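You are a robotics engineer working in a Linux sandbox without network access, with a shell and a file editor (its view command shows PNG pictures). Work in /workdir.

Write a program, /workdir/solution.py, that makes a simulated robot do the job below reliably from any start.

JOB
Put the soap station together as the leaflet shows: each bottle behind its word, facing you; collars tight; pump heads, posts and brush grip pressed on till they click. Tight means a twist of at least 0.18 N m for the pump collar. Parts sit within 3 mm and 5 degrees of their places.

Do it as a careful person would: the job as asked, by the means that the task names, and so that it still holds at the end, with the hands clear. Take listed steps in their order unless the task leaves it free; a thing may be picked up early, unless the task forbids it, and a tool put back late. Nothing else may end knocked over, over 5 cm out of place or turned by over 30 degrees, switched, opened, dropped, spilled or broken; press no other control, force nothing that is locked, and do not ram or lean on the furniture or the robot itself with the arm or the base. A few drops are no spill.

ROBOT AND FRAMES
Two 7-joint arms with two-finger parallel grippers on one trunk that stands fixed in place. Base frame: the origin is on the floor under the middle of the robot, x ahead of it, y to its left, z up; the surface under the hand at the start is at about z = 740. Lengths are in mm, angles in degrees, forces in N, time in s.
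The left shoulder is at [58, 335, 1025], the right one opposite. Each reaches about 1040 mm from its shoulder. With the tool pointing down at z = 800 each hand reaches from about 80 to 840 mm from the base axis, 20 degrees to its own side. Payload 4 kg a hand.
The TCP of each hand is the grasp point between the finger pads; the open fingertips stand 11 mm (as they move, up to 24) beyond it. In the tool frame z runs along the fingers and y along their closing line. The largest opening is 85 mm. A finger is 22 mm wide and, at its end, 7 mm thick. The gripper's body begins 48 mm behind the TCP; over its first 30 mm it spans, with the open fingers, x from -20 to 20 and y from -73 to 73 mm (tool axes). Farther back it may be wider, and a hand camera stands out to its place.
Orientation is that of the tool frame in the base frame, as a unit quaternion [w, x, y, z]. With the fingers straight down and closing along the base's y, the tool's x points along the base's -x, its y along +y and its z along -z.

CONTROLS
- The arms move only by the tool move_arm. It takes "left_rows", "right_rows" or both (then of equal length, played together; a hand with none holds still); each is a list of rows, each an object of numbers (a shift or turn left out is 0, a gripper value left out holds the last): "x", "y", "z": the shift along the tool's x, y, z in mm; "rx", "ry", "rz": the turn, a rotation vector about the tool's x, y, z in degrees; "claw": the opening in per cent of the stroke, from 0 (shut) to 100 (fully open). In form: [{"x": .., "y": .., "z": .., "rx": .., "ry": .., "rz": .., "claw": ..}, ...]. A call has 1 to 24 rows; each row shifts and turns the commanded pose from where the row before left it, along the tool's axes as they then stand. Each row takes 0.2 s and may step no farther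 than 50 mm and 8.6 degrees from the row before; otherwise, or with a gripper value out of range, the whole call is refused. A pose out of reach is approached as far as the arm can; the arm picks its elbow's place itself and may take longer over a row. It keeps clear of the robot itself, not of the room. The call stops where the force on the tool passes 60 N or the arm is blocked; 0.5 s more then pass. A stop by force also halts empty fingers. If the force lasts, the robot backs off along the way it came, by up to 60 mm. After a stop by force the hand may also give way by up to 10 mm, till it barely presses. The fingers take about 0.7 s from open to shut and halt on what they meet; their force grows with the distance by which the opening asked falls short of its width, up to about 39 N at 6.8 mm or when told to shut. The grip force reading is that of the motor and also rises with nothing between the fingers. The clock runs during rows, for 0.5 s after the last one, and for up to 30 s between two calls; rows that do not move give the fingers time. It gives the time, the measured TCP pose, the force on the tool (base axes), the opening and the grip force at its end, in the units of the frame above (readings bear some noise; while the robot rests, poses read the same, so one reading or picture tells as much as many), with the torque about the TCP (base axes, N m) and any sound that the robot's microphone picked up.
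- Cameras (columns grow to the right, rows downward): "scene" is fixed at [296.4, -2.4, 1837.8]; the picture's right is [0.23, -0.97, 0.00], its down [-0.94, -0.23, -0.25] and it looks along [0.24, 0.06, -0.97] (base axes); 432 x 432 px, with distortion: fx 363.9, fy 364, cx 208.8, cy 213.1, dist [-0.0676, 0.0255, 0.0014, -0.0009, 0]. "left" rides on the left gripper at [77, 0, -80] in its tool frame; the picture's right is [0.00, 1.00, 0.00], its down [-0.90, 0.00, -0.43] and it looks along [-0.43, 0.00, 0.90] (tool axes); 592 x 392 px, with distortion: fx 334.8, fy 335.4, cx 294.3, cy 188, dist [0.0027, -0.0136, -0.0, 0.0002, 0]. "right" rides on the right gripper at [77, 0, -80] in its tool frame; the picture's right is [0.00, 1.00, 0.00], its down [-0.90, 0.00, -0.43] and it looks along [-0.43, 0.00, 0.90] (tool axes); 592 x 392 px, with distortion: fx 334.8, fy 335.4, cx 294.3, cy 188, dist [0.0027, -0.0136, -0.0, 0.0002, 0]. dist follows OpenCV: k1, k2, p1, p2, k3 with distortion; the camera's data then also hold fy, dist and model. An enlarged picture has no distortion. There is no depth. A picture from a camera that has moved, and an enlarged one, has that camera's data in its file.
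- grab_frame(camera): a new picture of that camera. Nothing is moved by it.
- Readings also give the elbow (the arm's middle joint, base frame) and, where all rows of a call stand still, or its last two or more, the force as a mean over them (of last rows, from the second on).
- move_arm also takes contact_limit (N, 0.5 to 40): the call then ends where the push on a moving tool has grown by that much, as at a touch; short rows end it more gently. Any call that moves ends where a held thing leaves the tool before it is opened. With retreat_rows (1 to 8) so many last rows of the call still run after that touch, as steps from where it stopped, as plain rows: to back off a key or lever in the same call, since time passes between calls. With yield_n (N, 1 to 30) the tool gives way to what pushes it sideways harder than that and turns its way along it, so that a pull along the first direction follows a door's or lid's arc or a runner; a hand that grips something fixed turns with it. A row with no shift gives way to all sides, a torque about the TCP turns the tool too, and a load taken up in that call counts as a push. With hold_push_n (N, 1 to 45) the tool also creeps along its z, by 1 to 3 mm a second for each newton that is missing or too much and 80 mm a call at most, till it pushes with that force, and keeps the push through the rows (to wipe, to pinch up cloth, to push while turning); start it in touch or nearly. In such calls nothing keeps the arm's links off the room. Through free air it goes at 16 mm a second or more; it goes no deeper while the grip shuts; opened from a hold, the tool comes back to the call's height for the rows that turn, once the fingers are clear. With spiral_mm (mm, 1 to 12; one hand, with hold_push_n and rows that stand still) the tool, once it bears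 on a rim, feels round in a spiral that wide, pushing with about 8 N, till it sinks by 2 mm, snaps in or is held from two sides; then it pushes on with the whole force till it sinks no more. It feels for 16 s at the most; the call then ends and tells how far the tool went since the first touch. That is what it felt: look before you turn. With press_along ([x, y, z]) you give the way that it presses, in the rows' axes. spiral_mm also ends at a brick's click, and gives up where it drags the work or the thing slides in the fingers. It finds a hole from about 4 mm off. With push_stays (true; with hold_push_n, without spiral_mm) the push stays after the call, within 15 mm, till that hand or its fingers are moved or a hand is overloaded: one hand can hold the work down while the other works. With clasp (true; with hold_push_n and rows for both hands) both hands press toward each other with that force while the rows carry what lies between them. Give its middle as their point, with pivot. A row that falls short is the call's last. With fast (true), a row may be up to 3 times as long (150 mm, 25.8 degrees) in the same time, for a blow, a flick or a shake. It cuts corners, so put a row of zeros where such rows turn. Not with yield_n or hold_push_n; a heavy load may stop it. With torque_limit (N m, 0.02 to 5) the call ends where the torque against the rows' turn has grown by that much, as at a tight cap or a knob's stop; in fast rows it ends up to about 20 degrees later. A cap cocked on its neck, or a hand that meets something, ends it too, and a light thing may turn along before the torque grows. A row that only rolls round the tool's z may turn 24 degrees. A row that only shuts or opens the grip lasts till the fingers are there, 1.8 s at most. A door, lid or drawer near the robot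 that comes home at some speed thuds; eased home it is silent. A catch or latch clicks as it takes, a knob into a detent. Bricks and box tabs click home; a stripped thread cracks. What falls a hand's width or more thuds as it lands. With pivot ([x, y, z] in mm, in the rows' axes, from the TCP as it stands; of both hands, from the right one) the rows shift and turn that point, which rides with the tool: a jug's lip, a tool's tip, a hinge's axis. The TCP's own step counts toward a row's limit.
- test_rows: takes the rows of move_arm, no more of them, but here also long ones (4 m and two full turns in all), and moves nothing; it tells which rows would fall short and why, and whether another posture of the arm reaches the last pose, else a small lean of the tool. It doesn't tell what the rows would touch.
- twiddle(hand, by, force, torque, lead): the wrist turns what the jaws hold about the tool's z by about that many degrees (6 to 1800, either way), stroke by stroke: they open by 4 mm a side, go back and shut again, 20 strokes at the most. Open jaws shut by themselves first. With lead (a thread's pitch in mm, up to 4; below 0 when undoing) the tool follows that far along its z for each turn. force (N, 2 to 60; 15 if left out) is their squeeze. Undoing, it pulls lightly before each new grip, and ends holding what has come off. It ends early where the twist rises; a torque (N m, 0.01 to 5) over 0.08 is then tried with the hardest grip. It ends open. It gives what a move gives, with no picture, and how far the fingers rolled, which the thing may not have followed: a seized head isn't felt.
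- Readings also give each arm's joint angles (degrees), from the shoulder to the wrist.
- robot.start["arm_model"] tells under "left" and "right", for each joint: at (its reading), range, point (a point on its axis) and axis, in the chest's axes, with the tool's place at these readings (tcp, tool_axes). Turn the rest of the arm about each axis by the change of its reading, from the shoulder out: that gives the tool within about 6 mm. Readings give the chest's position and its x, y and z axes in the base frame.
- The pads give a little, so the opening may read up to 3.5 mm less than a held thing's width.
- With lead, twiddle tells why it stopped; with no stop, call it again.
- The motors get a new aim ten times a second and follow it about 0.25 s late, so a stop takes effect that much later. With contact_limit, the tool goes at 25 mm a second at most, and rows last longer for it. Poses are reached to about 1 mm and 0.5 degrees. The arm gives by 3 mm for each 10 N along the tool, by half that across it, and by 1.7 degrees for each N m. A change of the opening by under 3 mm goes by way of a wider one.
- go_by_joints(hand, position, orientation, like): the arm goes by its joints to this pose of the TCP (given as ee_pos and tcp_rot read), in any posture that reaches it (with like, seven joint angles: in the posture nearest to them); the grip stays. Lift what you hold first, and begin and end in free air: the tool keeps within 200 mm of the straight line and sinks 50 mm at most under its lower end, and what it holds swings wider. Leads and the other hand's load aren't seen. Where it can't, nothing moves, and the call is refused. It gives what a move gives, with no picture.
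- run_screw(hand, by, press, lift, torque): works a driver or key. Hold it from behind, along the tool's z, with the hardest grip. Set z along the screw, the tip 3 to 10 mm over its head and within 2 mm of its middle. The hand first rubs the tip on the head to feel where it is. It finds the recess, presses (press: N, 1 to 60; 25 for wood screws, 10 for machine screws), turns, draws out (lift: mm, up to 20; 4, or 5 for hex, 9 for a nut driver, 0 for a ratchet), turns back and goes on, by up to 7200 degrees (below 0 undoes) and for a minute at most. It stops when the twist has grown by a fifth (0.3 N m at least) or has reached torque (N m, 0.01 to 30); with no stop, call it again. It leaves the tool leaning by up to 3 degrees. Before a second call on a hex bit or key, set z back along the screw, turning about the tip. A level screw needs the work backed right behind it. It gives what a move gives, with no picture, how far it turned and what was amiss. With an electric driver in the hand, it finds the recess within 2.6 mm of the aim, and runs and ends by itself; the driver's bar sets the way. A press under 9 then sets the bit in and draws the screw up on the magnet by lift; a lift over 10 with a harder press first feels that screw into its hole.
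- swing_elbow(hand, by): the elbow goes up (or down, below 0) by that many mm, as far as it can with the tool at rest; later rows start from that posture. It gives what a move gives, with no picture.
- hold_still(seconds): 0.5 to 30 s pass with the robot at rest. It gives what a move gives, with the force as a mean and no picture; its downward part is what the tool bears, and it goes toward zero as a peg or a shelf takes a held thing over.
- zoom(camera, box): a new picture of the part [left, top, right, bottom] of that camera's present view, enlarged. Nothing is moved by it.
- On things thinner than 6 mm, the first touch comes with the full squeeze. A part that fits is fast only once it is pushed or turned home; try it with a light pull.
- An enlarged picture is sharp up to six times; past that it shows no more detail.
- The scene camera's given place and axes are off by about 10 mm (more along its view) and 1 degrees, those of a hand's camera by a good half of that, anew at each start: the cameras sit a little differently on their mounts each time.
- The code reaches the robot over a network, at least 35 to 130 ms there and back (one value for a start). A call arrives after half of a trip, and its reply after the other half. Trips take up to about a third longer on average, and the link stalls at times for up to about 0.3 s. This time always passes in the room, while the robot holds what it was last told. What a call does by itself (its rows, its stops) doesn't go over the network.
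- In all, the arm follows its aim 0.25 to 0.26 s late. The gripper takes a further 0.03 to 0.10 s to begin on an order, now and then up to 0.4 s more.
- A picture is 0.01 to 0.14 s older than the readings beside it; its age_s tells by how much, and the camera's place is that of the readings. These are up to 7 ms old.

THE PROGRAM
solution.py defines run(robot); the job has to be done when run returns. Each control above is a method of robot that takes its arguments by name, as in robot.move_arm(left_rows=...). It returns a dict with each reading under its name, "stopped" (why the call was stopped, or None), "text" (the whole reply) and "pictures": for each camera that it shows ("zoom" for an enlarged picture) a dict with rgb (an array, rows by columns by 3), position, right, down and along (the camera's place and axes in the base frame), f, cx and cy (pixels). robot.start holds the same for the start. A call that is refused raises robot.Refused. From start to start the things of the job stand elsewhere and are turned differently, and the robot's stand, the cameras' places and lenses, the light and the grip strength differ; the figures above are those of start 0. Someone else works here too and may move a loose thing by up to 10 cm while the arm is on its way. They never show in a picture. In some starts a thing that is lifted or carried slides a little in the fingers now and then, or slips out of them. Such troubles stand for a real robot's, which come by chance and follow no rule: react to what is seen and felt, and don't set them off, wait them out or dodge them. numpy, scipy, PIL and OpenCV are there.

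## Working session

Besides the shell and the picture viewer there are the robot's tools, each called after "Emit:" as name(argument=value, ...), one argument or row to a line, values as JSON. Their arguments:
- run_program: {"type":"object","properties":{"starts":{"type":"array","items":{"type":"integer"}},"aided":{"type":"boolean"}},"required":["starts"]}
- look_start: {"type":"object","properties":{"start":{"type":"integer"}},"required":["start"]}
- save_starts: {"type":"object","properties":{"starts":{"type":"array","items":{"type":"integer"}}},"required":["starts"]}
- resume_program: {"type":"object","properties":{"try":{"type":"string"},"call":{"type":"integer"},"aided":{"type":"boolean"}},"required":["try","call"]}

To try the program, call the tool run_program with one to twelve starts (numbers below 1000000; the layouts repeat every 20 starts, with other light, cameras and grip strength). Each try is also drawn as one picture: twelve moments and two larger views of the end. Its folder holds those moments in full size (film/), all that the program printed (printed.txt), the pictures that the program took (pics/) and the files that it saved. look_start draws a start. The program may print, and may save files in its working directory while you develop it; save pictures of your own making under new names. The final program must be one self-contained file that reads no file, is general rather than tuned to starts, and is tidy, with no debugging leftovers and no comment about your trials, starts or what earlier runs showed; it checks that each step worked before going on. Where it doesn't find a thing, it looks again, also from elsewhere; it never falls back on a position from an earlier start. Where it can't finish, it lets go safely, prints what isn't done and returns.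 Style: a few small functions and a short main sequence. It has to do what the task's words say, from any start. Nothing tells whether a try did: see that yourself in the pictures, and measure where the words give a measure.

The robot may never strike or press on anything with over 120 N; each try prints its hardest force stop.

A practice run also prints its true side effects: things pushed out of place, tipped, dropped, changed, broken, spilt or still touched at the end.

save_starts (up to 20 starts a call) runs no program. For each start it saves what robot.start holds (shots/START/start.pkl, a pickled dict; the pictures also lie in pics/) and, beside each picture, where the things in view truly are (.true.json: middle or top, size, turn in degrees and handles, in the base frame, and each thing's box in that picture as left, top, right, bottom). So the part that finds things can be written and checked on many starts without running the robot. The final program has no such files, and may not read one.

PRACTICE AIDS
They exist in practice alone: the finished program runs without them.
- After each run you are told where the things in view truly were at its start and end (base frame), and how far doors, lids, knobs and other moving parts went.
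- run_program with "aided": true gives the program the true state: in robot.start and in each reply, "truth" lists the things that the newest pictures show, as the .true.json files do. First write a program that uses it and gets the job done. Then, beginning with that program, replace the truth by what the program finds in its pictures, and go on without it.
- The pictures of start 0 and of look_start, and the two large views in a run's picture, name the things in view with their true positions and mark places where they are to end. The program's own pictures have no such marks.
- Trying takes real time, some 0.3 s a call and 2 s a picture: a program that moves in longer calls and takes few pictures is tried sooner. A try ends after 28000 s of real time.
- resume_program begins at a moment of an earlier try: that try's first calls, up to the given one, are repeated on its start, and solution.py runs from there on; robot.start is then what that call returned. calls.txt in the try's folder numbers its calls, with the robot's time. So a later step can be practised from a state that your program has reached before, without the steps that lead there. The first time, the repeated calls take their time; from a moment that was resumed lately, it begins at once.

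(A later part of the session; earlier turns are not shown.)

```bash
cd /workdir && cat src/c_see.py src/d_find.py src/e_arm.py
```

```text
# ---------------------------------------------------------------- seeing

# Ranges of log(R/G), log(G/B) and log(G), each counted from the table's own colour.
COLOURS = {"table": ((-0.07, 0.07), (-0.07, 0.07), (-0.35, 0.3)),
           "teal": ((-9, -0.55), (-0.45, -0.15), (-2, 1)),
           "grey": ((-0.38, -0.22), (-0.36, -0.22), (-1.2, 0.05)),
           "white": ((-0.3, -0.15), (-0.32, -0.15), (0.2, 2)),
           "steel": ((-0.3, -0.14), (-0.33, -0.16), (-0.15, 2)),
           "black": ((-0.33, -0.15), (-0.35, -0.15), (-9, -0.4)),
           "brown": ((-0.08, 0.3), (-0.18, 0.03), (-1.6, -0.35))}


def camera_pose(picture):
    T = pose(picture["position"])
    T[:3, :3] = Rotation.from_matrix(np.c_[picture["right"], picture["down"], picture["along"]]).as_matrix()
    return T


class View:
    """A hand camera's picture without distortion. The fingers are masked out."""

    def __init__(self, picture, arm):
        self.arm, self.told = arm, camera_pose(picture)
        self.K = np.array([[picture["f"], 0, picture["cx"]], [0, picture.get("fy", picture["f"]), picture["cy"]], [0, 0, 1]])
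        size = picture["rgb"].shape[1::-1]
        maps = cv2.initUndistortRectifyMap(self.K, np.array(picture.get("dist", [0.0] * 5)), None, self.K, size, cv2.CV_32FC1)
        rgb = cv2.remap(picture["rgb"].astype(np.float32), *maps, cv2.INTER_CUBIC, borderMode=cv2.BORDER_REPLICATE)
        self.image = np.log(cv2.GaussianBlur(rgb, (0, 0), 0.7).clip(0) + 20)
        self.free = self.beside(Thing(Shape(*fingers(arm.opening)), arm.T), 4)
        self.free[[0, 1, -2, -1]] = self.free[:, [0, 1, -2, -1]] = 0
        red, green, blue = np.log(cv2.GaussianBlur(rgb, (0, 0), 1).clip(0) + 4).transpose(2, 0, 1)
        wooden = (abs(red - green - 0.24) < 0.14) & (abs(green - blue - 0.3) < 0.14) & (green > 4.2)
        self.tones = [tone - np.median(tone[wooden] if wooden.any() else tone) for tone in (red - green, green - blue, green)]

    @property
    def T(self):
        return self.told @ self.arm.camera_error

    def project(self, points):
        q = apply(inv(self.T), points) @ self.K.T
        return q[..., :2] / q[..., 2:].clip(1)

    @staticmethod
    def read(image, pixels):
        return cv2.remap(image, np.float32(pixels), None, cv2.INTER_LINEAR)

    def colour(self, name):
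        outside = [np.maximum(low - tone, tone - high) / margin
                   for tone, (low, high), margin in zip(self.tones, COLOURS[name], (0.08, 0.08, 0.2))]
        return (1 - np.max(outside, axis=0)).clip(0, 1)

    def beside(self, thing, margin):
        """A mask of the pixels that lie farther than margin from the thing."""
        mask = np.ones(self.image.shape[:2], np.float32)
        for solid in thing.kind.solids[thing.kind.solids[:, 8] > 0]:
            corners = self.project(apply(thing.T, Shape.hoops(solid))).clip(-9000, 9000)
            cv2.fillConvexPoly(mask, cv2.convexHull(corners.round().astype(np.int32)), 0)
        return cv2.erode(mask, np.ones((2 * margin + 1,) * 2))

    def level_edges(self):
        """How clear an edge is at each pixel, as a vector at twice its angle on a level plane."""
        image = cv2.GaussianBlur(self.image, (0, 0), 350 / (self.T[2, 3] - TABLE))
        across, down = (cv2.Sobel(image, -1, *order, scale=1 / 8) for order in ((1, 0), (0, 1)))
        rows, columns = np.indices(image.shape[:2], np.float32)[..., None]
        plane = np.complex64(self.K @ self.T[:2, :3].T @ (1, 1j))
        doubled = ((across * (plane[0] - columns * plane[2]) + down * (plane[1] - rows * plane[2])) ** 2).sum(2)
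        strength = (across ** 2 + down ** 2).sum(2)
        return doubled / (abs(doubled) + 1e-6) * strength / (strength + 0.001)

    def shows(self, points, things):
        """Which points lie in the picture with neither a finger nor one of the things before them."""
        seen = self.read(self.free, self.project(points)[None])[0] > 0.99
        seen[seen] = unhidden(points[seen], self.T[:3, 3], things)
        return seen

    def snap(self, T, points, directions, reach):
        """Seek an edge across the model's at each point; give the points with one, its pixel and its normal."""
        pixels = self.project(apply(T, points))
        along = self.project(apply(T, points + 0.2 * directions)) - pixels
        normal = along[:, ::-1] * (1, -1) / norm(along, axis=1, keepdims=True).clip(1e-9)
        offsets = np.arange(-reach - 1, reach + 1.1, 0.5)
        track = pixels[:, None] + offsets[:, None] * normal[:, None]
        strip = sum(self.read(self.image, track + side * normal[:, None, ::-1] * (1, -1)) for side in (-1.5, 0, 1.5)) / 3
        slope = norm(strip[:, 2:] - strip[:, :-2], axis=2) * (self.read(self.free, track)[:, 1:-1] > 0.99)
        before, peak, after = slope[:, :-2], slope[:, 1:-1], slope[:, 2:]
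        merit = (peak > np.maximum(before, after)) * (peak > 0.025) * np.sqrt(peak) * np.exp(-(offsets[2:-2] / reach) ** 2)
        best = np.arange(len(points)), merit.argmax(1)
        bend = (before + after - 2 * peak)[best].clip(None, -1e-6)
        shift = offsets[2:-2][best[1]] + 0.25 * (before - after)[best] / bend
        found = merit[best] > 0
        return points[found], (pixels + shift[:, None] * normal)[found], normal[found]


def unhidden(points, eye, things):
    """March from each point to the eye and tell which ways pass through nothing."""
    rays = (eye - points) / norm(eye - points, axis=1, keepdims=True)
    gone, free = np.full(len(points), 1.0), np.ones(len(points), bool)
    for _ in range(24):
        going = np.flatnonzero(free & (gone < 220))
        if not len(going):
            break
        gap = clearance(points[going] + gone[going, None] * rays[going], things)
        free[going] = gap > -0.25
        gone[going] += np.maximum(gap, 1 + gone[going] / 8)
    return free


def visible_edges(thing, view, others):
    """The thing's edges that the view can show, in the thing's own frame."""
    points, directions = thing.kind.edges(apply(inv(thing.T), view.T[:3, 3]))
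    seen = view.shows(apply(thing.T, points), [thing, *others])
    seen &= apply(thing.T, points)[:, 2] > TABLE - 3
    return points[seen], directions[seen]


FLAT = (20, 20, 0, 0, 0, 10)


def robust_solve(misses, x, scale):
    """Gauss-Newton steps that keep both the misses and x small; far misses count little."""
    for _ in range(4):
        now = misses(x)
        slopes = np.array([misses(x + step) - now for step in 1e-4 * np.eye(len(x))]) / 1e-4
        weighted = slopes / (1 + (now / scale) ** 2)
        x = x - np.linalg.solve(weighted @ slopes.T + 4 * np.eye(len(x)), weighted @ now + 4 * x)
    return x


def fit(thing, views, others=(), reach=8, freedom=FLAT, frame=None, calibrate=False):
    """Move the thing till its edges lie on those in the views; return the share that do, or nan if it is hidden.

    freedom: how far it may have shifted and turned along the axes of frame (its own if left out).
    With calibrate, the error of the camera's mount is found along with it.
    """
    frame, start, error = thing.T if frame is None else frame, thing.T, views[0].arm.camera_error
    spread = np.r_[freedom, (10, 10, 10, 1, 1, 1) if calibrate else ()]

    def misses(x):
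        thing.T = frame @ nudge(x[:6] * spread[:6]) @ inv(frame) @ start
        if calibrate:
            views[0].arm.camera_error = error @ nudge(x[6:] * spread[6:])
        return np.concatenate([((view.project(apply(thing.T, points)) - pixels) * normal).sum(1)
                               for view, points, pixels, normal in matches])

    x = np.zeros(len(spread))
    for turn, width in enumerate(np.geomspace(reach, 2, 4 if reach < 12 else 6)):
        if turn % 2 == 0:
            edges = [(view, *visible_edges(thing, view, others)) for view in views]
            if sum(len(points) for _, points, _ in edges) < 20:
                return np.nan
        matches = [(view, *view.snap(thing.T, points, directions, width)) for view, points, directions in edges if len(points)]
        if sum(len(match[1]) for match in matches) < 12:
            return 0.0
        x = robust_solve(misses, x, width / 4)
        share = (abs(misses(x)) < 1).sum() / sum(len(points) for _, points, _ in edges)
    return share


class Mosaic:
    """Views laid over each other on level planes, where only what lies at that height agrees."""

    CELL = 2.0

    def __init__(self, views, low, high):
        self.views, self.low = views, complex(*low)
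        self.size = tuple(int(n) for n in (np.array(high) - low) / self.CELL)
        self.masks = [view.free for view in views]
        self.edges = [view.level_edges() for view in views]

    def explain(self, thing):
        """Leave the thing's pixels out from now on."""
        self.masks = [mask * view.beside(thing, 2) for mask, view in zip(self.masks, self.views)]

    def layers(self, heights, colour):
        """At each height: the share of views that show the colour, and their mean edge."""
        stacks = [np.dstack([np.ones_like(mask), view.colour(colour), edges.real, edges.imag]) * mask[..., None]
                  for view, mask, edges in zip(self.views, self.masks, self.edges)]
        for z in heights:
            plane = np.array([[self.CELL, 0, self.low.real], [0, self.CELL, self.low.imag], [0, 0, z], [0, 0, 1]])
            total = sum(cv2.warpPerspective(stack, view.K @ inv(view.T)[:3] @ plane, self.size, flags=cv2.INTER_LINEAR | cv2.WARP_INVERSE_MAP)
                        for view, stack in zip(self.views, stacks))
            total /= total[..., :1] + 0.3
            yield total[..., 1].copy(), total[..., 2] + 1j * total[..., 3]

    def offsets(self, shifts):
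        """Shifts, given as x + iy, as steps through a flattened layer."""
        return (np.round(shifts.imag / self.CELL) * self.size[0] + np.round(shifts.real / self.CELL)).astype(np.int32)

    def spots(self, cells):
        return self.low + self.CELL * (cells % self.size[0] + 1j * (cells // self.size[0]))

    def search(self, kind, rest, area=True):
        """Scores and poses, best first, for a thing that stands as rest does but for its place and yaw."""
        rims, inward, heights = top_rims(Thing(kind, rest))
        levels, counts = np.unique(heights, return_counts=True)
        layers = list(self.layers(levels, kind.colour))
        width, least = (45, 0.6) if kind.radius > 100 else (9, 0.12)
        likely = (cv2.blur(layers[counts.argmax()][0], (width, width)) > least) & area
        cells = np.flatnonzero(likely).astype(np.int32)
        yaws = np.arange(0, kind.period or 1, max(2, 200 / kind.radius))
        scores = np.zeros((len(yaws), len(cells)))
        for score, turn in zip(scores, np.exp(1j * np.radians(yaws))):
            coloured = edged = 0
            for z, (share, edges) in zip(levels, layers):
                rim, normal = rims[heights == z] * turn, inward[heights == z] * turn
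                coloured += share.take(self.offsets(rim + 2.5 * normal)[:, None] + cells, mode="clip").sum(0)
                edged += (np.complex64(normal.conj() ** 2) @ edges.take(self.offsets(rim)[:, None] + cells, mode="clip")).real
            score[:] = coloured * edged / len(rims) ** 2
        best, spots, found = scores.max(0), self.spots(cells), []
        while len(found) < 8 and best.max(initial=0) > 0.05:
            k = best.argmax()
            found.append((best[k], pose((spots[k].real, spots[k].imag, 0), yaws[scores[:, k].argmax()]) @ rest))
            best[abs(spots - spots[k]) < 20] = 0
        return found

    def table(self):
        """The share of views that show bare table, and a mask of the table with all that stands in its midst."""
        share = next(self.layers([TABLE], "table"))[0]
        bare = cv2.morphologyEx(np.uint8(share > 0.35), cv2.MORPH_OPEN, np.ones((5, 5)))
        return share, cv2.morphologyEx(np.pad(bare, 50), cv2.MORPH_CLOSE, np.ones((91, 91)))[50:-50, 50:-50] > 0


def top_rims(thing):
    """Up to some 80 points of the outlines seen from above and their inward normals, both as x + iy, and their heights."""
    eye = thing.T[:3, 3] + (0, 0, 3000)
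    points, directions = thing.kind.edges(apply(inv(thing.T), eye))
    points, directions = apply(thing.T, points), directions @ thing.T[:3, :3].T
    keep = unhidden(points, eye, [thing]) & (abs(directions[:, 2]) < 0.5) & (thing.distance(points + (0, 0, 5)) > 0.7)
    keep = np.random.default_rng(0).permutation(np.flatnonzero(keep))[:80]
    points, normals = points[keep], np.cross((0, 0, 1), directions[keep])
    normals *= np.sign(thing.distance(points - normals - (0, 0, 1)) - thing.distance(points + normals - (0, 0, 1)))[:, None]
    return points[:, :2] @ (1, 1j), normals[:, :2] @ (1, 1j), 2 * np.round(points[:, 2] / 2)


def lettering(bottle, views, others):
    """How the band with the word stands out on the bottle's front, in the best view of it; nan if none shows it."""
    strips = [[(x, -26, z) for x in range(-19, 20, 2)] for z in (46, 48, 50, 58, 60, 62, 70, 72, 74)]
    points, best, mark = apply(bottle.T, strips), 250, np.nan
    for view in views:
        pixels = view.project(points)
        area = cv2.contourArea(np.float32(pixels[[0, 0, -1, -1], [0, -1, -1, 0]]))
        if area > best and view.shows(points.reshape(-1, 3), [bottle, *others]).all():
            below, band, above = view.read(view.image, pixels)[..., 0].reshape(3, 3, -1).mean(1)
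            best, mark = area, abs(np.median(band - (below + above) / 2))
    return mark


# ---------------------------------------------------------------- moving

def poses_between(start, goal, turn, pace, swing):
    """Poses from start to goal, turning by turn about the vertical and easing in and out."""
    shift = goal[:3, 3] - start[:3, 3]
    lean = step_of(inv(start) @ pose(yaw=-turn) @ goal)[3:]
    count = int(max(norm(shift) / pace, (abs(turn) + norm(lean)) / swing) + 2)
    speed = np.minimum(np.minimum(np.arange(count) + 1, count - np.arange(count)), 2)
    poses = []
    for share in np.cumsum(speed) / speed.sum():
        poses.append(pose(yaw=share * turn) @ start @ nudge(np.r_[0, 0, 0, share * lean]))
        poses[-1][:3, 3] = start[:3, 3] + share * shift
    return poses


def rows_through(poses):
    return [dict(zip(("x", "y", "z", "rx", "ry", "rz"), step_of(inv(a) @ b).tolist())) for a, b in zip(poses, poses[1:])]


class Arm:
    """One arm with its hand and camera.

    T is the measured pose of the TCP and aim the commanded one. load is the thing in the fingers,
    held its pose in the tool frame and origin the pose in which it was taken.
    """

    def __init__(self, robot, side):
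        self.robot, self.side, self.sign = robot, side, 1 if side == "left" else -1
        self.shoulder = np.add(robot.start["chest position"], robot.start["arm_model"][side]["point"][1])
        self.camera_error, self.bias, self.mounts, self.mount = np.eye(4), np.zeros(3), [], None
        self.load, self.held, self.origin, self.clicks = None, np.eye(4), None, 0
        self.note(robot.start)

    def note(self, reply):
        w, x, y, z = reply[self.side + "_tcp_rot"]
        self.T = self.aim = pose(reply[self.side + "_ee_pos"] + self.bias)
        self.T[:3, :3] = Rotation.from_quat([x, y, z, w]).as_matrix()
        self.clicks += "snap" in reply.get("text", "")
        self.opening, self.joints = reply[self.side + "_grip_width"], reply[self.side + "_joint angles"]
        if self.load:
            self.load.T = self.T @ self.held
        log_reply(self, reply)
        return reply

    def bearing(self, at):
        return np.degrees(np.arctan2(at[1] - self.shoulder[1], at[0] - self.shoulder[0]))

    def wind(self, T):
        """The tool's yaw counted from the way the arm points; the last joint stands at about 160 less this."""
        return (self.sign * (yaw_of(T) - self.bearing(T[:3, 3])) + 20) % 360 - 20

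    def downward(self, at, wind):
        return pose(at, self.bearing(at) + self.sign * wind, 180)

    def strain(self, T):
        """How near the pose is to the ends of the arm's reach and of its last joint."""
        reach, wind = norm(apply(T, (0, 0, -310)) - self.shoulder), self.wind(T)
        if not (280 < reach < 725 and 10 <= wind <= 300):
            return np.inf
        return ((reach - 500) / 225) ** 6 + ((wind - 155) / 145) ** 6

    def vantage(self, target, wind, distance):
        """A pose from which the camera shows the target, leaning no more than the arm's reach asks for."""
        upright = self.downward(target, wind) @ pose((0.34 * distance - 77, 0, 80 - 0.94 * distance))
        hub = pose(target, self.bearing(target))
        poses = {lean: hub @ pose(pitch=lean) @ inv(hub) @ upright for lean in range(-40, 21, 4)}
        return poses[min(poses, key=lambda lean: min(self.strain(poses[lean]), 9) + (lean / 30) ** 2)]

    def path(self, start, goal, pace=45, swing=8.0):
        """Poses from start to goal on which the load goes straight, turning the way that the last joint allows."""
        wind = self.wind(start)
        if start is self.aim:
            wind += 360 * round((160 - self.joints[6] - wind) / 360)
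        turn = self.sign * (self.wind(goal) - wind) + self.bearing(goal[:3, 3]) - self.bearing(start[:3, 3])
        if abs(wrap(turn)) < 10 and norm(goal[:2, 3] - start[:2, 3]) < 30:
            turn = wrap(turn)
        hub = pose(self.held[:3, 3] * (self.load is not None and self.load.kind is BASE))
        return [T @ inv(hub) for T in poses_between(start @ hub, goal @ hub, turn, pace, swing)]

    def can_follow(self, waypoints):
        poses = [self.aim]
        for start, goal in zip([self.aim, *waypoints], waypoints):
            poses += self.path(start, goal, 1e4, 100)[:-1] * int(norm(goal[:2, 3] - start[:2, 3]) > 1) + [goal]
        reply = self.robot.test_rows(**{self.side + "_rows": rows_through(poses)[:24]})
        log("test", self.side, len(poses), reply["text"][:300])
        return self.side + " hand would fall short" not in reply["text"]

    def play(self, rows, **options):
        for first in range(0, len(rows), 24):
            reply = self.note(self.robot.move_arm(**{self.side + "_rows": rows[first:first + 24]}, **options))
            if reply["stopped"] or "out of reach" in reply["text"]:
                return reply, False
        return reply, True

    def move(self, goal, pace=45, opening=None, **options):
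        """Go straight to the goal. The reply tells if something stopped the hand."""
        rows = rows_through([self.aim, *self.path(self.aim, goal, pace, min(8, pace / 4))])
        if opening is not None:
            rows[0]["claw"] = min(100.0, opening / 0.85)
        reply, arrived = self.play(rows, **options)
        log("   move", goal[:3, 3], "err", step_of(inv(goal) @ self.T))
        miss = step_of(inv(goal) @ self.T)
        if arrived and norm(miss) < 3:
            self.aim = goal @ nudge(miss * (0.5 if pace <= 15 else 0.2))
        return reply

    def grip(self, opening):
        aim = self.aim
        self.play([{"claw": min(100.0, opening / 0.85)}])
        self.aim = aim

    def unwind(self, goal):
        """Go to the goal by the joints, into the posture with the elbow up and out."""
        like = [-self.sign * self.bearing(goal[:3, 3]) - 30, 25, -45, 90, 20, 75, 160 - self.wind(goal)]
        x, y, z, w = Rotation.from_matrix(goal[:3, :3]).as_quat().tolist()
        self.note(self.robot.go_by_joints(hand=self.side, position=goal[:3, 3].tolist(), orientation=[w, x, y, z],
                                          like=[float(angle) for angle in like]))

    def look(self):
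        """A new view. The camera's place, which is told more exactly than the TCP's, corrects the latter."""
        picture = self.robot.grab_frame(camera=self.side)["pictures"][self.side]
        if self.mount is None:
            self.mounts.append(inv(self.T) @ camera_pose(picture))
        else:
            shift = (camera_pose(picture) @ inv(self.mount))[:3, 3] - self.T[:3, 3]
            self.bias, self.T, self.aim = self.bias + shift, pose(shift) @ self.T, pose(shift) @ self.aim
            if self.load:
                self.load.T = self.T @ self.held
        log_picture(self, picture)
        return View(picture, self)
```

```bash
cd /workdir && cat src/f_bench.py src/g_plan.py
```

```text
# ---------------------------------------------------------------- what is where

BOUNDS = (160, -720), (940, 720)
LOOSE = [TEAL, WHITE, GRATE, RAIL, BRUSH, GRIP, COLLAR, COLLAR, HEAD, HEAD, DIVIDER, INSERT, INSERT, POST, POST]


class Bench:
    """The two arms and all that is known to stand on the table; spots are points well within its edges."""

    def __init__(self, robot):
        self.arms = [Arm(robot, "left"), Arm(robot, "right")]
        self.base, self.loose, self.mounted, self.fixed, self.spots = None, [], [], [], []
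        self.active = None

    def things(self, *but):
        return [thing for thing in [self.base, *self.loose, *self.mounted, *self.fixed] if thing and thing not in but]

    def shift(self, thing, T):
        """Note a thing's new pose; what is mounted on the base goes with it."""
        for part in self.mounted * (thing is self.base):
            part.T = T @ inv(thing.T) @ part.T
        thing.T = T

    def top(self, *but):
        """The height at which a hand or its load passes over all but the leaflet."""
        return max([TABLE + 130] + [thing.skin[:, 2].max() for thing in self.things(*but) if thing.kind is not LEAFLET]) + 18

    def use(self, arm):
        """Make room for the arm by parking the other one."""
        if self.active not in (None, arm):
            self.park(self.active)
        self.active = arm

    def park(self, arm):
        self.travel(arm, arm.downward((330, arm.sign * 500, 1060), np.clip(arm.wind(arm.T), 60, 250)))

    def route(self, arm, start, goal, load=None, held=None):
        """Waypoints up, across and down, so that hand and load pass over the things and clear of the leaflet."""
        body = np.concatenate([hand(40).skin, *([apply(held, load.kind.skin)] if load else [])])
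        hanging = max(T[2, 3] - apply(T, body)[:, 2].min() for T in (start, goal))
        leaflet = [thing for thing in self.fixed if thing.kind is LEAFLET]
        for height in self.top(load) + hanging + np.arange(0, 150, 25):
            up, over = (raised(T, max(0, height - T[2, 3])) for T in (start, goal))
            if all(clearance(apply(T, body), leaflet).min() > 10 for T in arm.path(up, over, 40, 15)):
                break
        return [up, over, goal]

    def travel(self, arm, goal, opening=None):
        for waypoint in self.route(arm, arm.aim, goal, arm.load, arm.held):
            if abs(step_of(inv(arm.aim) @ waypoint)).max() > 1:
                reply = arm.move(waypoint, 30 if arm.load else 45, opening)
                check_hold(arm)
                if reply["stopped"]:
                    raise Unfinished("the arm was stopped on its way: " + reply["stopped"])

    def views_of(self, arm, target, winds, distance=430):
        self.use(arm)
        views = []
        for wind in winds:
            self.travel(arm, arm.vantage(target, wind, distance), opening=85)
            views.append(arm.look())
        return views


class Lost(Exception):
    """A thing is not where it was thought to be."""

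    def __init__(self, thing):
        self.thing = thing


def check_hold(arm):
    if arm.load and arm.opening < arm.load.kind.width * 0.7 - 1:
        thing, arm.load = arm.load, None
        raise Lost(thing)


def find_base(views):
    found = Mosaic(views, *BOUNDS).search(BASE, pose((0, 0, TABLE)))
    log("base", [round(f[0], 2) for f in found[:3]])
    return Thing(BASE, found[0][1]) if found and found[0][0] > 0.12 else None


def calibrate(arm, views):
    """Find how the arm's camera sits on its mount, from the base as it shows from all sides."""
    arm.mount = nudge(step_of(np.mean(arm.mounts, axis=0)))
    base = find_base(views)
    shares = [fit(base, views, reach=reach, calibrate=True) for reach in (24, 10, 4)] if base else [0]
    log("calibrate", arm.side, np.array(shares) * 100, step_of(arm.camera_error), step_of(base.T))
    if not shares[-1] > 0.6:
        raise Unfinished("I can't make out the base")


def take_stock(bench, views):
    """Find the base, the parts, their holders and the leaflet in the views; tell if all were found."""
    mosaic = Mosaic(views, *BOUNDS)
    bare, area = mosaic.table()
    things = []
    for kind in [BASE, *LOOSE]:
        found = mosaic.search(kind, pose((0, 0, TABLE + kind.rests)), area)
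        log("found", kind_name(kind), [round(float(f[0]), 2) for f in found[:3]], step_of(found[0][1]) if found else None)
        if not found or found[0][0] < 0.15:
            return False
        things.append(Thing(kind, found[0][1]))
        mosaic.explain(things[-1])
    bench.base, *bench.loose = things
    bench.fixed = [holder(HOLDER, INSERT, things), holder(BOARD, POST, things), leaflet(mosaic, bare, bench.base)]
    bench.spots = free_spots(mosaic, bare, things)
    shares = [fit(thing, views, bench.things(thing), reach=5) for thing in things]
    for thing, share in zip(things, shares):
        log_fit("survey", thing, share)
    return all(share > 0.4 for share in shares)


def holder(shape, kind, things):
    """The holder under the two things of a kind. Its x axis points toward the divider."""
    divider, *pair = (thing.T[:2, 3] @ (1, 1j) for thing in things if thing.kind in (DIVIDER, kind))
    near, far = sorted(pair, key=lambda at: abs(at - divider))
    return Thing(shape, pose(((near + far).real / 2, (near + far).imag / 2, TABLE), np.angle(near - far, deg=True)))


def leaflet(mosaic, bare, base):
    """The leaflet leans back from the line behind the base beyond which no table shows."""
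    spots = mosaic.spots(np.arange(bare.size))
    cells = np.flatnonzero(abs(spots - base.T[:2, 3] @ (1, 1j) - 210) < 140)
    line, yaws = 1j * np.arange(-230, 231, 10), np.arange(-12, 13, 2)
    scores = []
    for turn in np.exp(1j * np.radians(yaws)):
        before, behind = (bare.take(mosaic.offsets((line + side) * turn)[:, None] + cells, mode="clip") for side in (-3, 3))
        scores.append(np.where(abs(line) < 215, 1, -1) @ (before - behind))
    yaw, cell = np.unravel_index(np.argmax(scores), np.shape(scores))
    log("leaflet", spots[cells[cell]], yaws[yaw], float(np.max(scores) / 43))
    return Thing(LEAFLET, pose((spots[cells[cell]].real, spots[cells[cell]].imag, TABLE), yaws[yaw], -65))


def free_spots(mosaic, bare, things):
    """Spots of bare table that lie among the things, and so well within its edges."""
    among = np.zeros(bare.shape, np.uint8)
    corners = (np.concatenate([thing.skin[:, :2] for thing in things]) - BOUNDS[0]) / mosaic.CELL
    cv2.fillConvexPoly(among, cv2.convexHull(corners.astype(np.int32)), 1)
    spots = mosaic.spots(np.flatnonzero(cv2.erode(among * (bare > 0.3), np.ones((15, 15)))))
    return spots[(spots.real % 10 == 0) & (spots.imag % 10 == 0)]


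def read_word(bench, bottle, views):
    """Turn the bottle's frame so that its front is the face with the word."""
    faces = [Thing(bottle.kind, bottle.T @ pose(yaw=yaw)) for yaw in (0, 90, 180, 270)]
    arm = min(bench.arms, key=lambda arm: norm(arm.shoulder - bottle.T[:3, 3]))
    winds = [arm.wind(face.T @ pose(yaw=90)) for face in faces]
    for _ in range(5):
        marks = np.array([lettering(face, views, bench.things(bottle)) for face in faces])
        log("word", kind_name(bottle.kind), marks * 100)
        if (marks > 0.08).sum() == 1 or not winds:
            break
        wind = winds.pop(np.argmin(abs(np.array(winds) - arm.wind(arm.T))))
        views = views + bench.views_of(arm, apply(bottle.T, (0, 0, 60)), [np.clip(wind, 25, 285)], 260)
    bottle.T = faces[np.nan_to_num(marks, nan=0.05).argmax()].T


def survey(bench):
    """Look at the base and at each half of the table from all sides, and again if something is missing."""
    views = []
    for arm in bench.arms:
        arm.unwind(arm.vantage((560, arm.sign * 260, TABLE), 30, 430))
        views.append(arm.look())
    base = find_base(views)
    if not base:
        raise Unfinished("I don't see the base")
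    bench.park(bench.arms[1])
    for arm in bench.arms:
        views += bench.views_of(arm, apply(pose(base.T[:3, 3]), (-50, arm.sign * 320, 0)), (30, 115, 200, 280))
        views += bench.views_of(arm, base.T[:3, 3], (280, 200, 115, 30), 350)
        calibrate(arm, [view for view in views if view.arm is arm])
    for shift in ((-170, 170), (80, 250), (-100, 450), None):
        if take_stock(bench, views):
            break
        if not shift:
            raise Unfinished("I don't see all the parts")
        for arm in bench.arms:
            views += bench.views_of(arm, apply(pose(base.T[:3, 3]), (shift[0], arm.sign * shift[1], 0)), (70, 240), 380)
    for thing in bench.loose:
        if thing.kind.worded:
            read_word(bench, thing, views)


def find_again(bench, thing):
    """Look for a thing that was moved or dropped, round where it was last seen."""
    last, at = thing.T, np.r_[thing.T[:2, 3], TABLE]
    arm = min(bench.arms, key=lambda arm: norm(arm.shoulder - at))
    riders = bench.mounted if thing is bench.base else []
    others, views = bench.things(thing, *riders), []
    for winds, distance, within in (((90, 220), 330, 150), ((280, 155, 30), 450, 300)):
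        views += bench.views_of(arm, at, winds, distance)
        mosaic = Mosaic(views, at[:2] - within, at[:2] + within)
        for other in others:
            if other.kind is LEAFLET or other not in bench.fixed and fit(
                    Thing(other.kind, other.T), views, bench.things(thing, other), 3, (1, 1, 0, 0, 0, 1)) > 0.35:
                mosaic.explain(other)
        found = [way for rest in {0, thing.kind.rests} for way in mosaic.search(thing.kind, pose((0, 0, TABLE + rest)))[:3]]
        for score, T in [(1, last), *sorted(found, key=lambda way: -way[0])]:
            seen = Thing(thing.kind, T)
            share = fit(seen, views, others, reach=6)
            log_fit(f"again {score:.2f}", seen, share)
            if score > 0.15 and share > 0.5:
                bench.shift(thing, seen.T)
                return read_word(bench, thing, views) if thing.kind.worded else None
    raise Unfinished("I lost sight of a part")


# ---------------------------------------------------------------- choosing grasps

TILTS = (0, -15, 15, -30, 30, -45, 45)
SPARE_TAKING, SPARE_LEAVING = 16, 10


class Carry:
    """A way to move a thing: the arm, the tool's pose in the thing's frame, and the pose in which the thing ends."""

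    def __init__(self, arm, thing, hold, goal):
        self.arm, self.thing, self.hold, self.goal = arm, thing, hold, goal

    def hover(self):
        """The tool's pose with the fingertips just above the thing."""
        kind = self.thing.kind
        return raised(self.thing.T @ self.hold, kind.height - kind.grip + 12)


@functools.lru_cache(None)
def holds(kind, tilts):
    """Poses of the tool in the frame of a thing that it holds, each with its tilt."""
    found = []
    for yaw, tilt in itertools.product(kind.grip_yaws, tilts):
        lean = np.radians(abs(tilt))
        pad = pose((*kind.grip_at, kind.grip + 6 * np.cos(lean) + 11 * np.sin(lean)), yaw, 180 + tilt)
        hold = pad @ pose((0, 0, 6 - fingertip(kind.width)))
        if Thing(hand(kind.width + SPARE_TAKING), hold).gap([Thing(kind, np.eye(4))]) > 0.5:
            found.append((hold, tilt))
    return found


def alike(kind, goal):
    """All the poses in which the thing is as good as at the goal."""
    return [goal @ pose(yaw=yaw) for yaw in range(0, 360, 360 if kind.worded else kind.period or 20)]


def plan(bench, things, goals, tilts=TILTS, lifted=True):
    """The best way to take one of the things to one of the goals, or None if there is none."""
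    ways, known = [], {}

    def cramp(T, thing, spare):
        key = thing, spare, tuple(T.round(2).flat)
        if key not in known:
            open_hand = Thing(hand(thing.kind.width + spare), T)
            gap = open_hand.gap(bench.things(thing)) if open_hand.skin[:, 2].min() > TABLE + 1 else 0
            known[key] = (4 / gap) ** 2 if gap > 1.5 else np.inf
        return known[key]

    for arm, thing in itertools.product(bench.arms, things):
        top = bench.top(thing)
        for (hold, tilt), goal in itertools.product(holds(thing.kind, tilts), goals):
            ends = [thing.T @ hold, goal @ hold]
            high = [raised(T, top + lifted * hold[2, 3] + 24 * (not lifted) - T[2, 3]) for T in ends]
            cost = sum(arm.strain(T) for T in ends + high) / 2
            if cost < np.inf:
                cost += (tilt / 30) ** 2 + abs(arm.wind(ends[0]) - arm.wind(ends[1])) / 600 + 0.1 * (arm is not bench.active)
                cost += cramp(ends[0], thing, SPARE_TAKING) + cramp(ends[1], thing, SPARE_LEAVING)
                ways.append((cost, Carry(arm, thing, hold, goal), high))
    ways = sorted((way for way in ways if way[0] < np.inf), key=lambda way: way[0])
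    for arm in dict.fromkeys(carry.arm for _, carry, _ in ways):
        bench.use(arm)
        for cost, carry, high in [way for way in ways if way[1].arm is arm][:8]:
            start, end = carry.thing.T @ carry.hold, carry.goal @ carry.hold
            if arm.can_follow(bench.route(arm, arm.aim, start) + ([*high, end] if lifted else [end, high[1]])):
                log("PLAN", kind_name(carry.thing.kind), arm.side, cost, "tilt", np.degrees(np.arcsin(start[2, 0])), "winds", arm.wind(start), arm.wind(end), "cramp", cramp(start, carry.thing, SPARE_TAKING), cramp(end, carry.thing, SPARE_LEAVING))
                return carry
    return None


def plan_aside(bench, thing, near, yaw, keep_off=()):
    """A way to put the thing down on a free spot of the table, as near to the given one as may be."""
    others = [*bench.things(thing), *keep_off]
    room = clearance(np.c_[bench.spots.real, bench.spots.imag, np.full(len(bench.spots), TABLE + 4)], others, 200)
    spots = bench.spots[room > thing.kind.radius + 25]
    for _ in range(6):
        if not len(spots):
            break
        spot = spots[abs(spots - complex(*near)).argmin()]
        goal = pose((spot.real, spot.imag, TABLE), yaw)
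        carry = plan(bench, [thing], [goal]) or plan(bench, [thing], [goal @ pose(yaw=turn) for turn in range(30, 360, 30)])
        if carry:
            return carry
        spots = spots[abs(spots - spot) > 60]
    raise Unfinished("I find no free place to put a part down")


def plan_turn(bench):
    """The poses through which the base is slid to turn it round, and the ground that it covers on the way."""
    start, yaw = bench.base.T[:3, 3], yaw_of(bench.base.T)
    skins = [(thing.skin, 100 if thing in bench.fixed or thing.kind.rests else 1) for thing in bench.things(bench.base)]
    ways = []
    for shift in itertools.product(range(-200, 1, 20), range(-80, 81, 20), [0]):
        pivot, home = start + shift, start + np.multiply(shift, min(1, 40 / max(1, norm(shift))))
        ground = [Thing(TURNING_CIRCLE, pose(pivot))]
        ground += [Thing(FOOTPRINT, T) for T in (pose((pivot + start) / 2, yaw), pose(home, -90))]
        cost = sum(weight for skin, weight in skins if clearance(skin, ground).min() < 8)
        ways.append((cost + norm(shift) / 100 + 100 * (home[0] > 690), [pose(pivot, yaw), pose(pivot, -90), pose(home, -90)], ground))
    cost, poses, ground = min(ways, key=lambda way: way[0])
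    log("turn", cost, poses[0][:3, 3] - start)
    if cost >= 100:
        raise Unfinished("there is no room to turn the base")
    return poses, ground
```

```bash
cd /workdir && cat src/h_job.py src/z_dev.py
```

```text
# ---------------------------------------------------------------- handling

def refit(bench, thing, view):
    """Correct a standing thing's place from a close view."""
    seen = Thing(thing.kind, thing.T)
    share = fit(seen, [view], bench.things(thing), 10, (4, 4, 0, 0, 0, 3))
    log_fit("refit", seen, share)
    if share < 0.4:
        raise Lost(thing)
    if share >= 0.4:
        bench.shift(thing, seen.T if thing.kind.period else pose(seen.T[:3, 3], yaw_of(thing.T)))


def take(bench, carry):
    """Look at the thing from close by, and shut the fingers on it."""
    arm, thing = carry.arm, carry.thing
    bench.use(arm)
    bench.travel(arm, carry.hover(), opening=thing.kind.width + SPARE_TAKING)
    refit(bench, thing, arm.look())
    arm.move(raised(carry.hover(), -6), 15)
    if arm.move(thing.T @ carry.hold, 8, contact_limit=6)["stopped"]:
        arm.move(carry.hover(), 15)
        raise Lost(thing)
    arm.grip(0)
    if abs(arm.opening - thing.kind.width) > 3.5:
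        release(arm, thing.kind)
        raise Lost(thing)
    miss = step_of(inv(arm.T) @ thing.T @ carry.hold)[:3] * (1, 0, 1)
    arm.load, arm.held, arm.origin = thing, pose(miss) @ inv(carry.hold), thing.T
    thing.T = arm.T @ arm.held


def release(arm, kind):
    arm.load = None
    arm.grip(kind.width + SPARE_LEAVING)
    arm.move(raised(arm.aim, kind.height - kind.grip + 12), 20)


def seen_in_hand(bench, arm, view, guess, reach, freedom=(4, 0.5, 4, 0.5, 4, 2)):
    """How well the view shows the load near the guessed pose, and the pose in the tool frame that fits."""
    seen = Thing(arm.load.kind, arm.T @ guess)
    share = fit(seen, [view], bench.things(arm.load), reach, freedom, frame=arm.T)
    log_fit("hand", seen, share)
    return share, inv(arm.T) @ seen.T


def bring(bench, carry):
    """Take the thing to just above its goal, allow for any slide in the fingers, and return the view from there."""
    arm, kind = carry.arm, carry.thing.kind
    take(bench, carry)
    _, first = seen_in_hand(bench, arm, arm.look(), arm.held, 6)
    bench.travel(arm, raised(carry.goal, kind.entry + 14) @ inv(arm.held))
    view = arm.look()
    unmoved, _ = seen_in_hand(bench, arm, view, first, 3, [0.3] * 6)
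    share, now = seen_in_hand(bench, arm, view, first, 12)
    before, after = (view.project(apply(arm.T @ held, kind.skin)) for held in (first, now))
    log("   slide", step_of(now @ inv(first)), float(unmoved), float(share), float(norm(after - before, axis=1).max()))
    if share > unmoved + 0.15 and norm(after - before, axis=1).max() > 6:
        log("SLID")
        arm.held = now @ inv(first) @ arm.held
    return view


def feel_in(arm, goal, click=False):
    """Let the load down into its place; tell if it got home, or clicked if it has to.

    Where it bears on a rim, it is lifted a little and tried at the likeliest spot not yet ruled out.
    """
    spots = np.add.outer(np.arange(-20, 21), 1j * np.arange(-20, 21)).ravel() / 4
    odds, aim, lowest, clicks = np.ones(len(spots)), goal, np.inf, arm.clicks
    arm.move(raised(goal, arm.load.kind.entry + 6) @ inv(arm.held), 15)
    for attempt in range(20):
        force, pace = (4, 5) if attempt == 0 else (min(13 + attempt, 22) if click else 7, 2)
        arm.move(raised(aim, -3 - 0.5 * force) @ inv(arm.held), pace, contact_limit=force)
        check_hold(arm)
        x, y, high = arm.load.T[:3, 3] - goal[:3, 3]
        log("   touch", attempt, np.array([x, y, high]))
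        if arm.clicks > clicks if click else high < 2.5:
            return True
        if high < -6:
            break
        if high < lowest - 1.5:
            odds *= np.exp(-abs(spots - complex(x, y)) ** 2 / 4.5)
        else:
            odds *= 1 - 0.9 * np.exp(-abs(spots - complex(x, y)) ** 2 / 1.2)
            aim = pose((spots[odds.argmax()].real, spots[odds.argmax()].imag, 0)) @ goal
            arm.move(raised(aim, high + 2) @ inv(arm.held), 15)
        lowest = min(lowest, high)
    return False


def set_down(arm, goal):
    thing = arm.load
    feel_in(arm, goal)
    release(arm, thing.kind)
    thing.T = goal


def put_aside(bench, carry):
    bring(bench, carry)
    set_down(carry.arm, carry.goal)
    refit(bench, carry.thing, carry.arm.look())


def seat_pose(bench, seat):
    """The pose of a seat, and the thing that bears it: the base, or the part at the foot of the same stack."""
    goal = bench.base.T @ pose(seat)
    for part in bench.mounted:
        if norm(part.T[:2, 3] - goal[:2, 3]) < 8:
            goal[:2, 3] = part.T[:2, 3]
            return goal, part
    return goal, bench.base


def sits(bench, arm, thing, goal):
    """Tell if the thing shows at the goal, from where the hand is or else from two more sides, and note its yaw."""
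    views = [arm.look()]
    for winds in ((), (80, 230)):
        views += bench.views_of(arm, goal[:3, 3], winds, 280)
        guesses = [Thing(thing.kind, goal @ pose(yaw=yaw)) for yaw in ((0, -7, 7, -14, 14) if thing.kind is HEAD else (0,))]
        shares = np.nan_to_num([fit(seen, views, bench.things(thing), 8, (2, 2, 2, 2, 2, 3)) for seen in guesses])
        off = step_of(inv(goal) @ guesses[shares.argmax()].T)
        log_fit("seated", guesses[shares.argmax()], shares.max())
        log("   off its seat", off, shares * 100)
        if shares.max() > 0.4 and norm(off[:3]) < 4 and norm(off[3:5]) < 5:
            thing.T = goal @ pose(yaw=off[5])
            return True
    return False


def put_on(bench, carry, seat):
    """Bring the part to its seat, press it home and see that it stays there."""
    arm, thing = carry.arm, carry.thing
    goal, bearer = seat_pose(bench, seat)
    turn = inv(goal) @ carry.goal
    view = bring(bench, carry)
    try:
        refit(bench, bearer, view)
    except Lost:
        raise Lost(bench.base) from None
    goal = seat_pose(bench, seat)[0] @ turn
    home = feel_in(arm, goal, thing.kind.click)
    release(arm, thing.kind)
    if not sits(bench, arm, thing, goal) or thing.kind.click and not home:
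        raise Lost(thing)


# ---------------------------------------------------------------- the steps

def persist(bench, step, *details):
    """Repeat a step till it tells that it is done, and look for whatever goes missing meanwhile."""
    for _ in range(10):
        try:
            if step(bench, *details):
                return
        except Lost as lost:
            log("LOST", kind_name(lost.thing.kind))
            put_back(bench)
            find_again(bench, lost.thing)
    raise Unfinished("it didn't work in several tries")


def put_back(bench):
    """Return whatever a hand holds to where it was taken."""
    for arm in bench.arms:
        if arm.load:
            bench.travel(arm, raised(arm.origin, arm.load.kind.entry + 14) @ inv(arm.held))
            set_down(arm, arm.origin)


def clear(bench, ground):
    """Put a part aside that stands on this ground; tell if none is left."""
    for thing in bench.loose:
        if not thing.kind.rests and clearance(thing.skin, ground).min() < 8:
            put_aside(bench, plan_aside(bench, thing, thing.T[:2, 3], yaw_of(thing.T), ground))
            return False
    return True


def shift_to(bench, thing, goal, lift, within):
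    """Move and turn a thing where it stands, lifting it barely or not at all; tell if it is at the goal."""
    if abs(step_of(inv(goal) @ thing.T)).max() < within:
        return True
    carry = plan(bench, [thing], [goal], lifted=False)
    if not carry:
        raise Unfinished("I can't reach a part to turn it")
    take(bench, carry)
    arm = carry.arm
    for T in (thing.T, goal):
        stopped = arm.move(raised(T, lift) @ inv(arm.held), 20)["stopped"]
        check_hold(arm)
        if stopped:
            break
    arm.move(raised(arm.aim, -lift), 8)
    release(arm, thing.kind)
    thing.T = pose((*thing.T[:2, 3], goal[2, 3]), yaw_of(thing.T))
    refit(bench, thing, arm.look())
    return False


def face_base(bench):
    """Have the words on the base face the robot."""
    if abs(wrap(yaw_of(bench.base.T) + 90)) > 12:
        poses, ground = plan_turn(bench)
        persist(bench, clear, ground)
        for goal in poses:
            persist(bench, shift_to, bench.base, goal, 6, 4)


def mount(bench, kind, seat):
    """Put a part of this kind on its seat. If no hand can do so in one go, it is put down nearer first."""
    parts = [thing for thing in bench.loose if thing.kind is kind]
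    goal = seat_pose(bench, seat)[0]
    carry = plan(bench, parts, alike(kind, goal))
    if not carry:
        put_aside(bench, plan_aside(bench, parts[0], (430, goal[1, 3] / 2), yaw_of(goal)))
        return False
    put_on(bench, carry, seat)
    bench.loose.remove(carry.thing)
    bench.mounted.append(carry.thing)
    return True


def tighten(bench, collar):
    """Screw the collar down with an upright hand; tell if the twist rose to that of a tight collar."""
    carry = plan(bench, [collar], [collar.T], tilts=(0,), lifted=False)
    if not carry:
        raise Unfinished("I can't reach the collar to turn it")
    take(bench, carry)
    arm = carry.arm
    arm.move(raised(arm.aim, -4), 2, contact_limit=3)
    arm.load = None
    reply = arm.note(arm.robot.twiddle(hand=arm.side, by=1080, lead=3, torque=0.3))
    collar.T = raised(collar.T, -5)
    release(arm, COLLAR)
    return "torque asked for" in reply["text"]


def point_spout(bench, head):
    return shift_to(bench, head, pose(head.T[:3, 3], yaw_of(bench.base.T)), 0, 2.5)


def assemble(bench, todo):
    """Take the leaflet's steps in their order, striking each off the list when it is done."""
    survey(bench)
    face_base(bench)
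    while todo:
        name, kind, seat = todo[0]
        log("STEP", name)
        persist(bench, mount, kind, seat)
        if kind is COLLAR:
            persist(bench, tighten, bench.mounted[-1])
        if kind is HEAD:
            persist(bench, point_spout, bench.mounted[-1])
        todo.pop(0)


def run(robot):
    bench, todo = Bench(robot), list(STEPS)
    try:
        assemble(bench, todo)
    except (Unfinished, robot.Refused) as trouble:
        print(f"Not done: {', '.join(name for name, _, _ in todo)} ({trouble}).")
    try:
        put_back(bench)
        for arm in bench.arms:
            bench.park(arm)
    except (Unfinished, Lost, robot.Refused):
        print("The hands could not be brought clear.")


import pickle, time
np.set_printoptions(precision=1, suppress=True, linewidth=200)
_LOG = open('log.txt', 'w'); _SN = []; _S = dict(t=0, truth=None, tag='')
def log(*a): print(f"{_S['t']:4.0f}", *[f'{x:.2f}' if isinstance(x, float) else x for x in a], file=_LOG, flush=True)
def kind_name(k): return next(n for n, v in globals().items() if v is k)
def log_reply(arm, r):
    _S['t'] = r['t']; s = arm.side
    extra = [l for l in r['text'].split('\n') if not l.startswith(('t:', 'right_', 'left_', 'chest', 'left joints', 'right joints'))]
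    log('   ', s[0], arm.T[:3, 3], 'F', np.array(r[s + '_force']), 'w', arm.opening, 'j', np.round(arm.joints).astype(int), extra or '')
def log_picture(arm, pic):
    _SN.append(dict(tag=_S['tag'], side=arm.side, pic=pic, T=arm.T.copy(), w=arm.opening, truth=_S['truth'], cal=arm.camera_error.copy(), t=_S['t']))
    with open('snaps.pk', 'ab') as f: pickle.dump(_SN[-1], f)
    log('picture', len(_SN) - 1)
_N = {'soap station base': BASE, 'sponge grate': GRATE, 'sponge divider': DIVIDER, 'brush head': BRUSH, 'brush grip': GRIP, 'white soap bottle': WHITE, 'teal soap bottle': TEAL, 'pump insert': INSERT, 'pump collar': COLLAR, 'pump head': HEAD, 'rail post': POST, 'cloth rail': RAIL}
def log_fit(tag, thing, share):
    k = thing.kind; c = apply(thing.T, (0, -14.6 * (k is HEAD), k.height / 2))
    tr = [t for s in (_SN if tag == 'survey' else _SN[-1:]) for t in s['truth'] or [] if _N.get(t['name']) is k]
    t = min(tr, key=lambda t: norm(c - t['centre'])) if tr else None
    log('FIT', tag, kind_name(k), f'{share:.2f}', c, f'yaw {yaw_of(thing.T):.1f} tilt {np.degrees(np.arccos(min(1, thing.T[2, 2]))):.1f}', *(['| off', c - t['centre'], 'true yaw', t['yaw'], 'tilt', t['tilt']] if t else []))
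    with open('snaps.pk', 'ab') as f: pickle.dump(dict(fit=tag, kind=kind_name(k), T=thing.T.copy(), share=share, n=len(_SN) - 1), f)
class _Spy:
    def __init__(s, r): s.r = r; s.start = r.start; s.Refused = r.Refused
    def __getattr__(s, n):
        def f(**kw):
            r = getattr(s.r, n)(**kw)
            if n == 'grab_frame': _S['truth'] = r.get('truth')
            return r
        return f
_run = run
def run(robot):
    t0 = time.process_time(); _run(_Spy(robot)); log('cpu', time.process_time() - t0)
```

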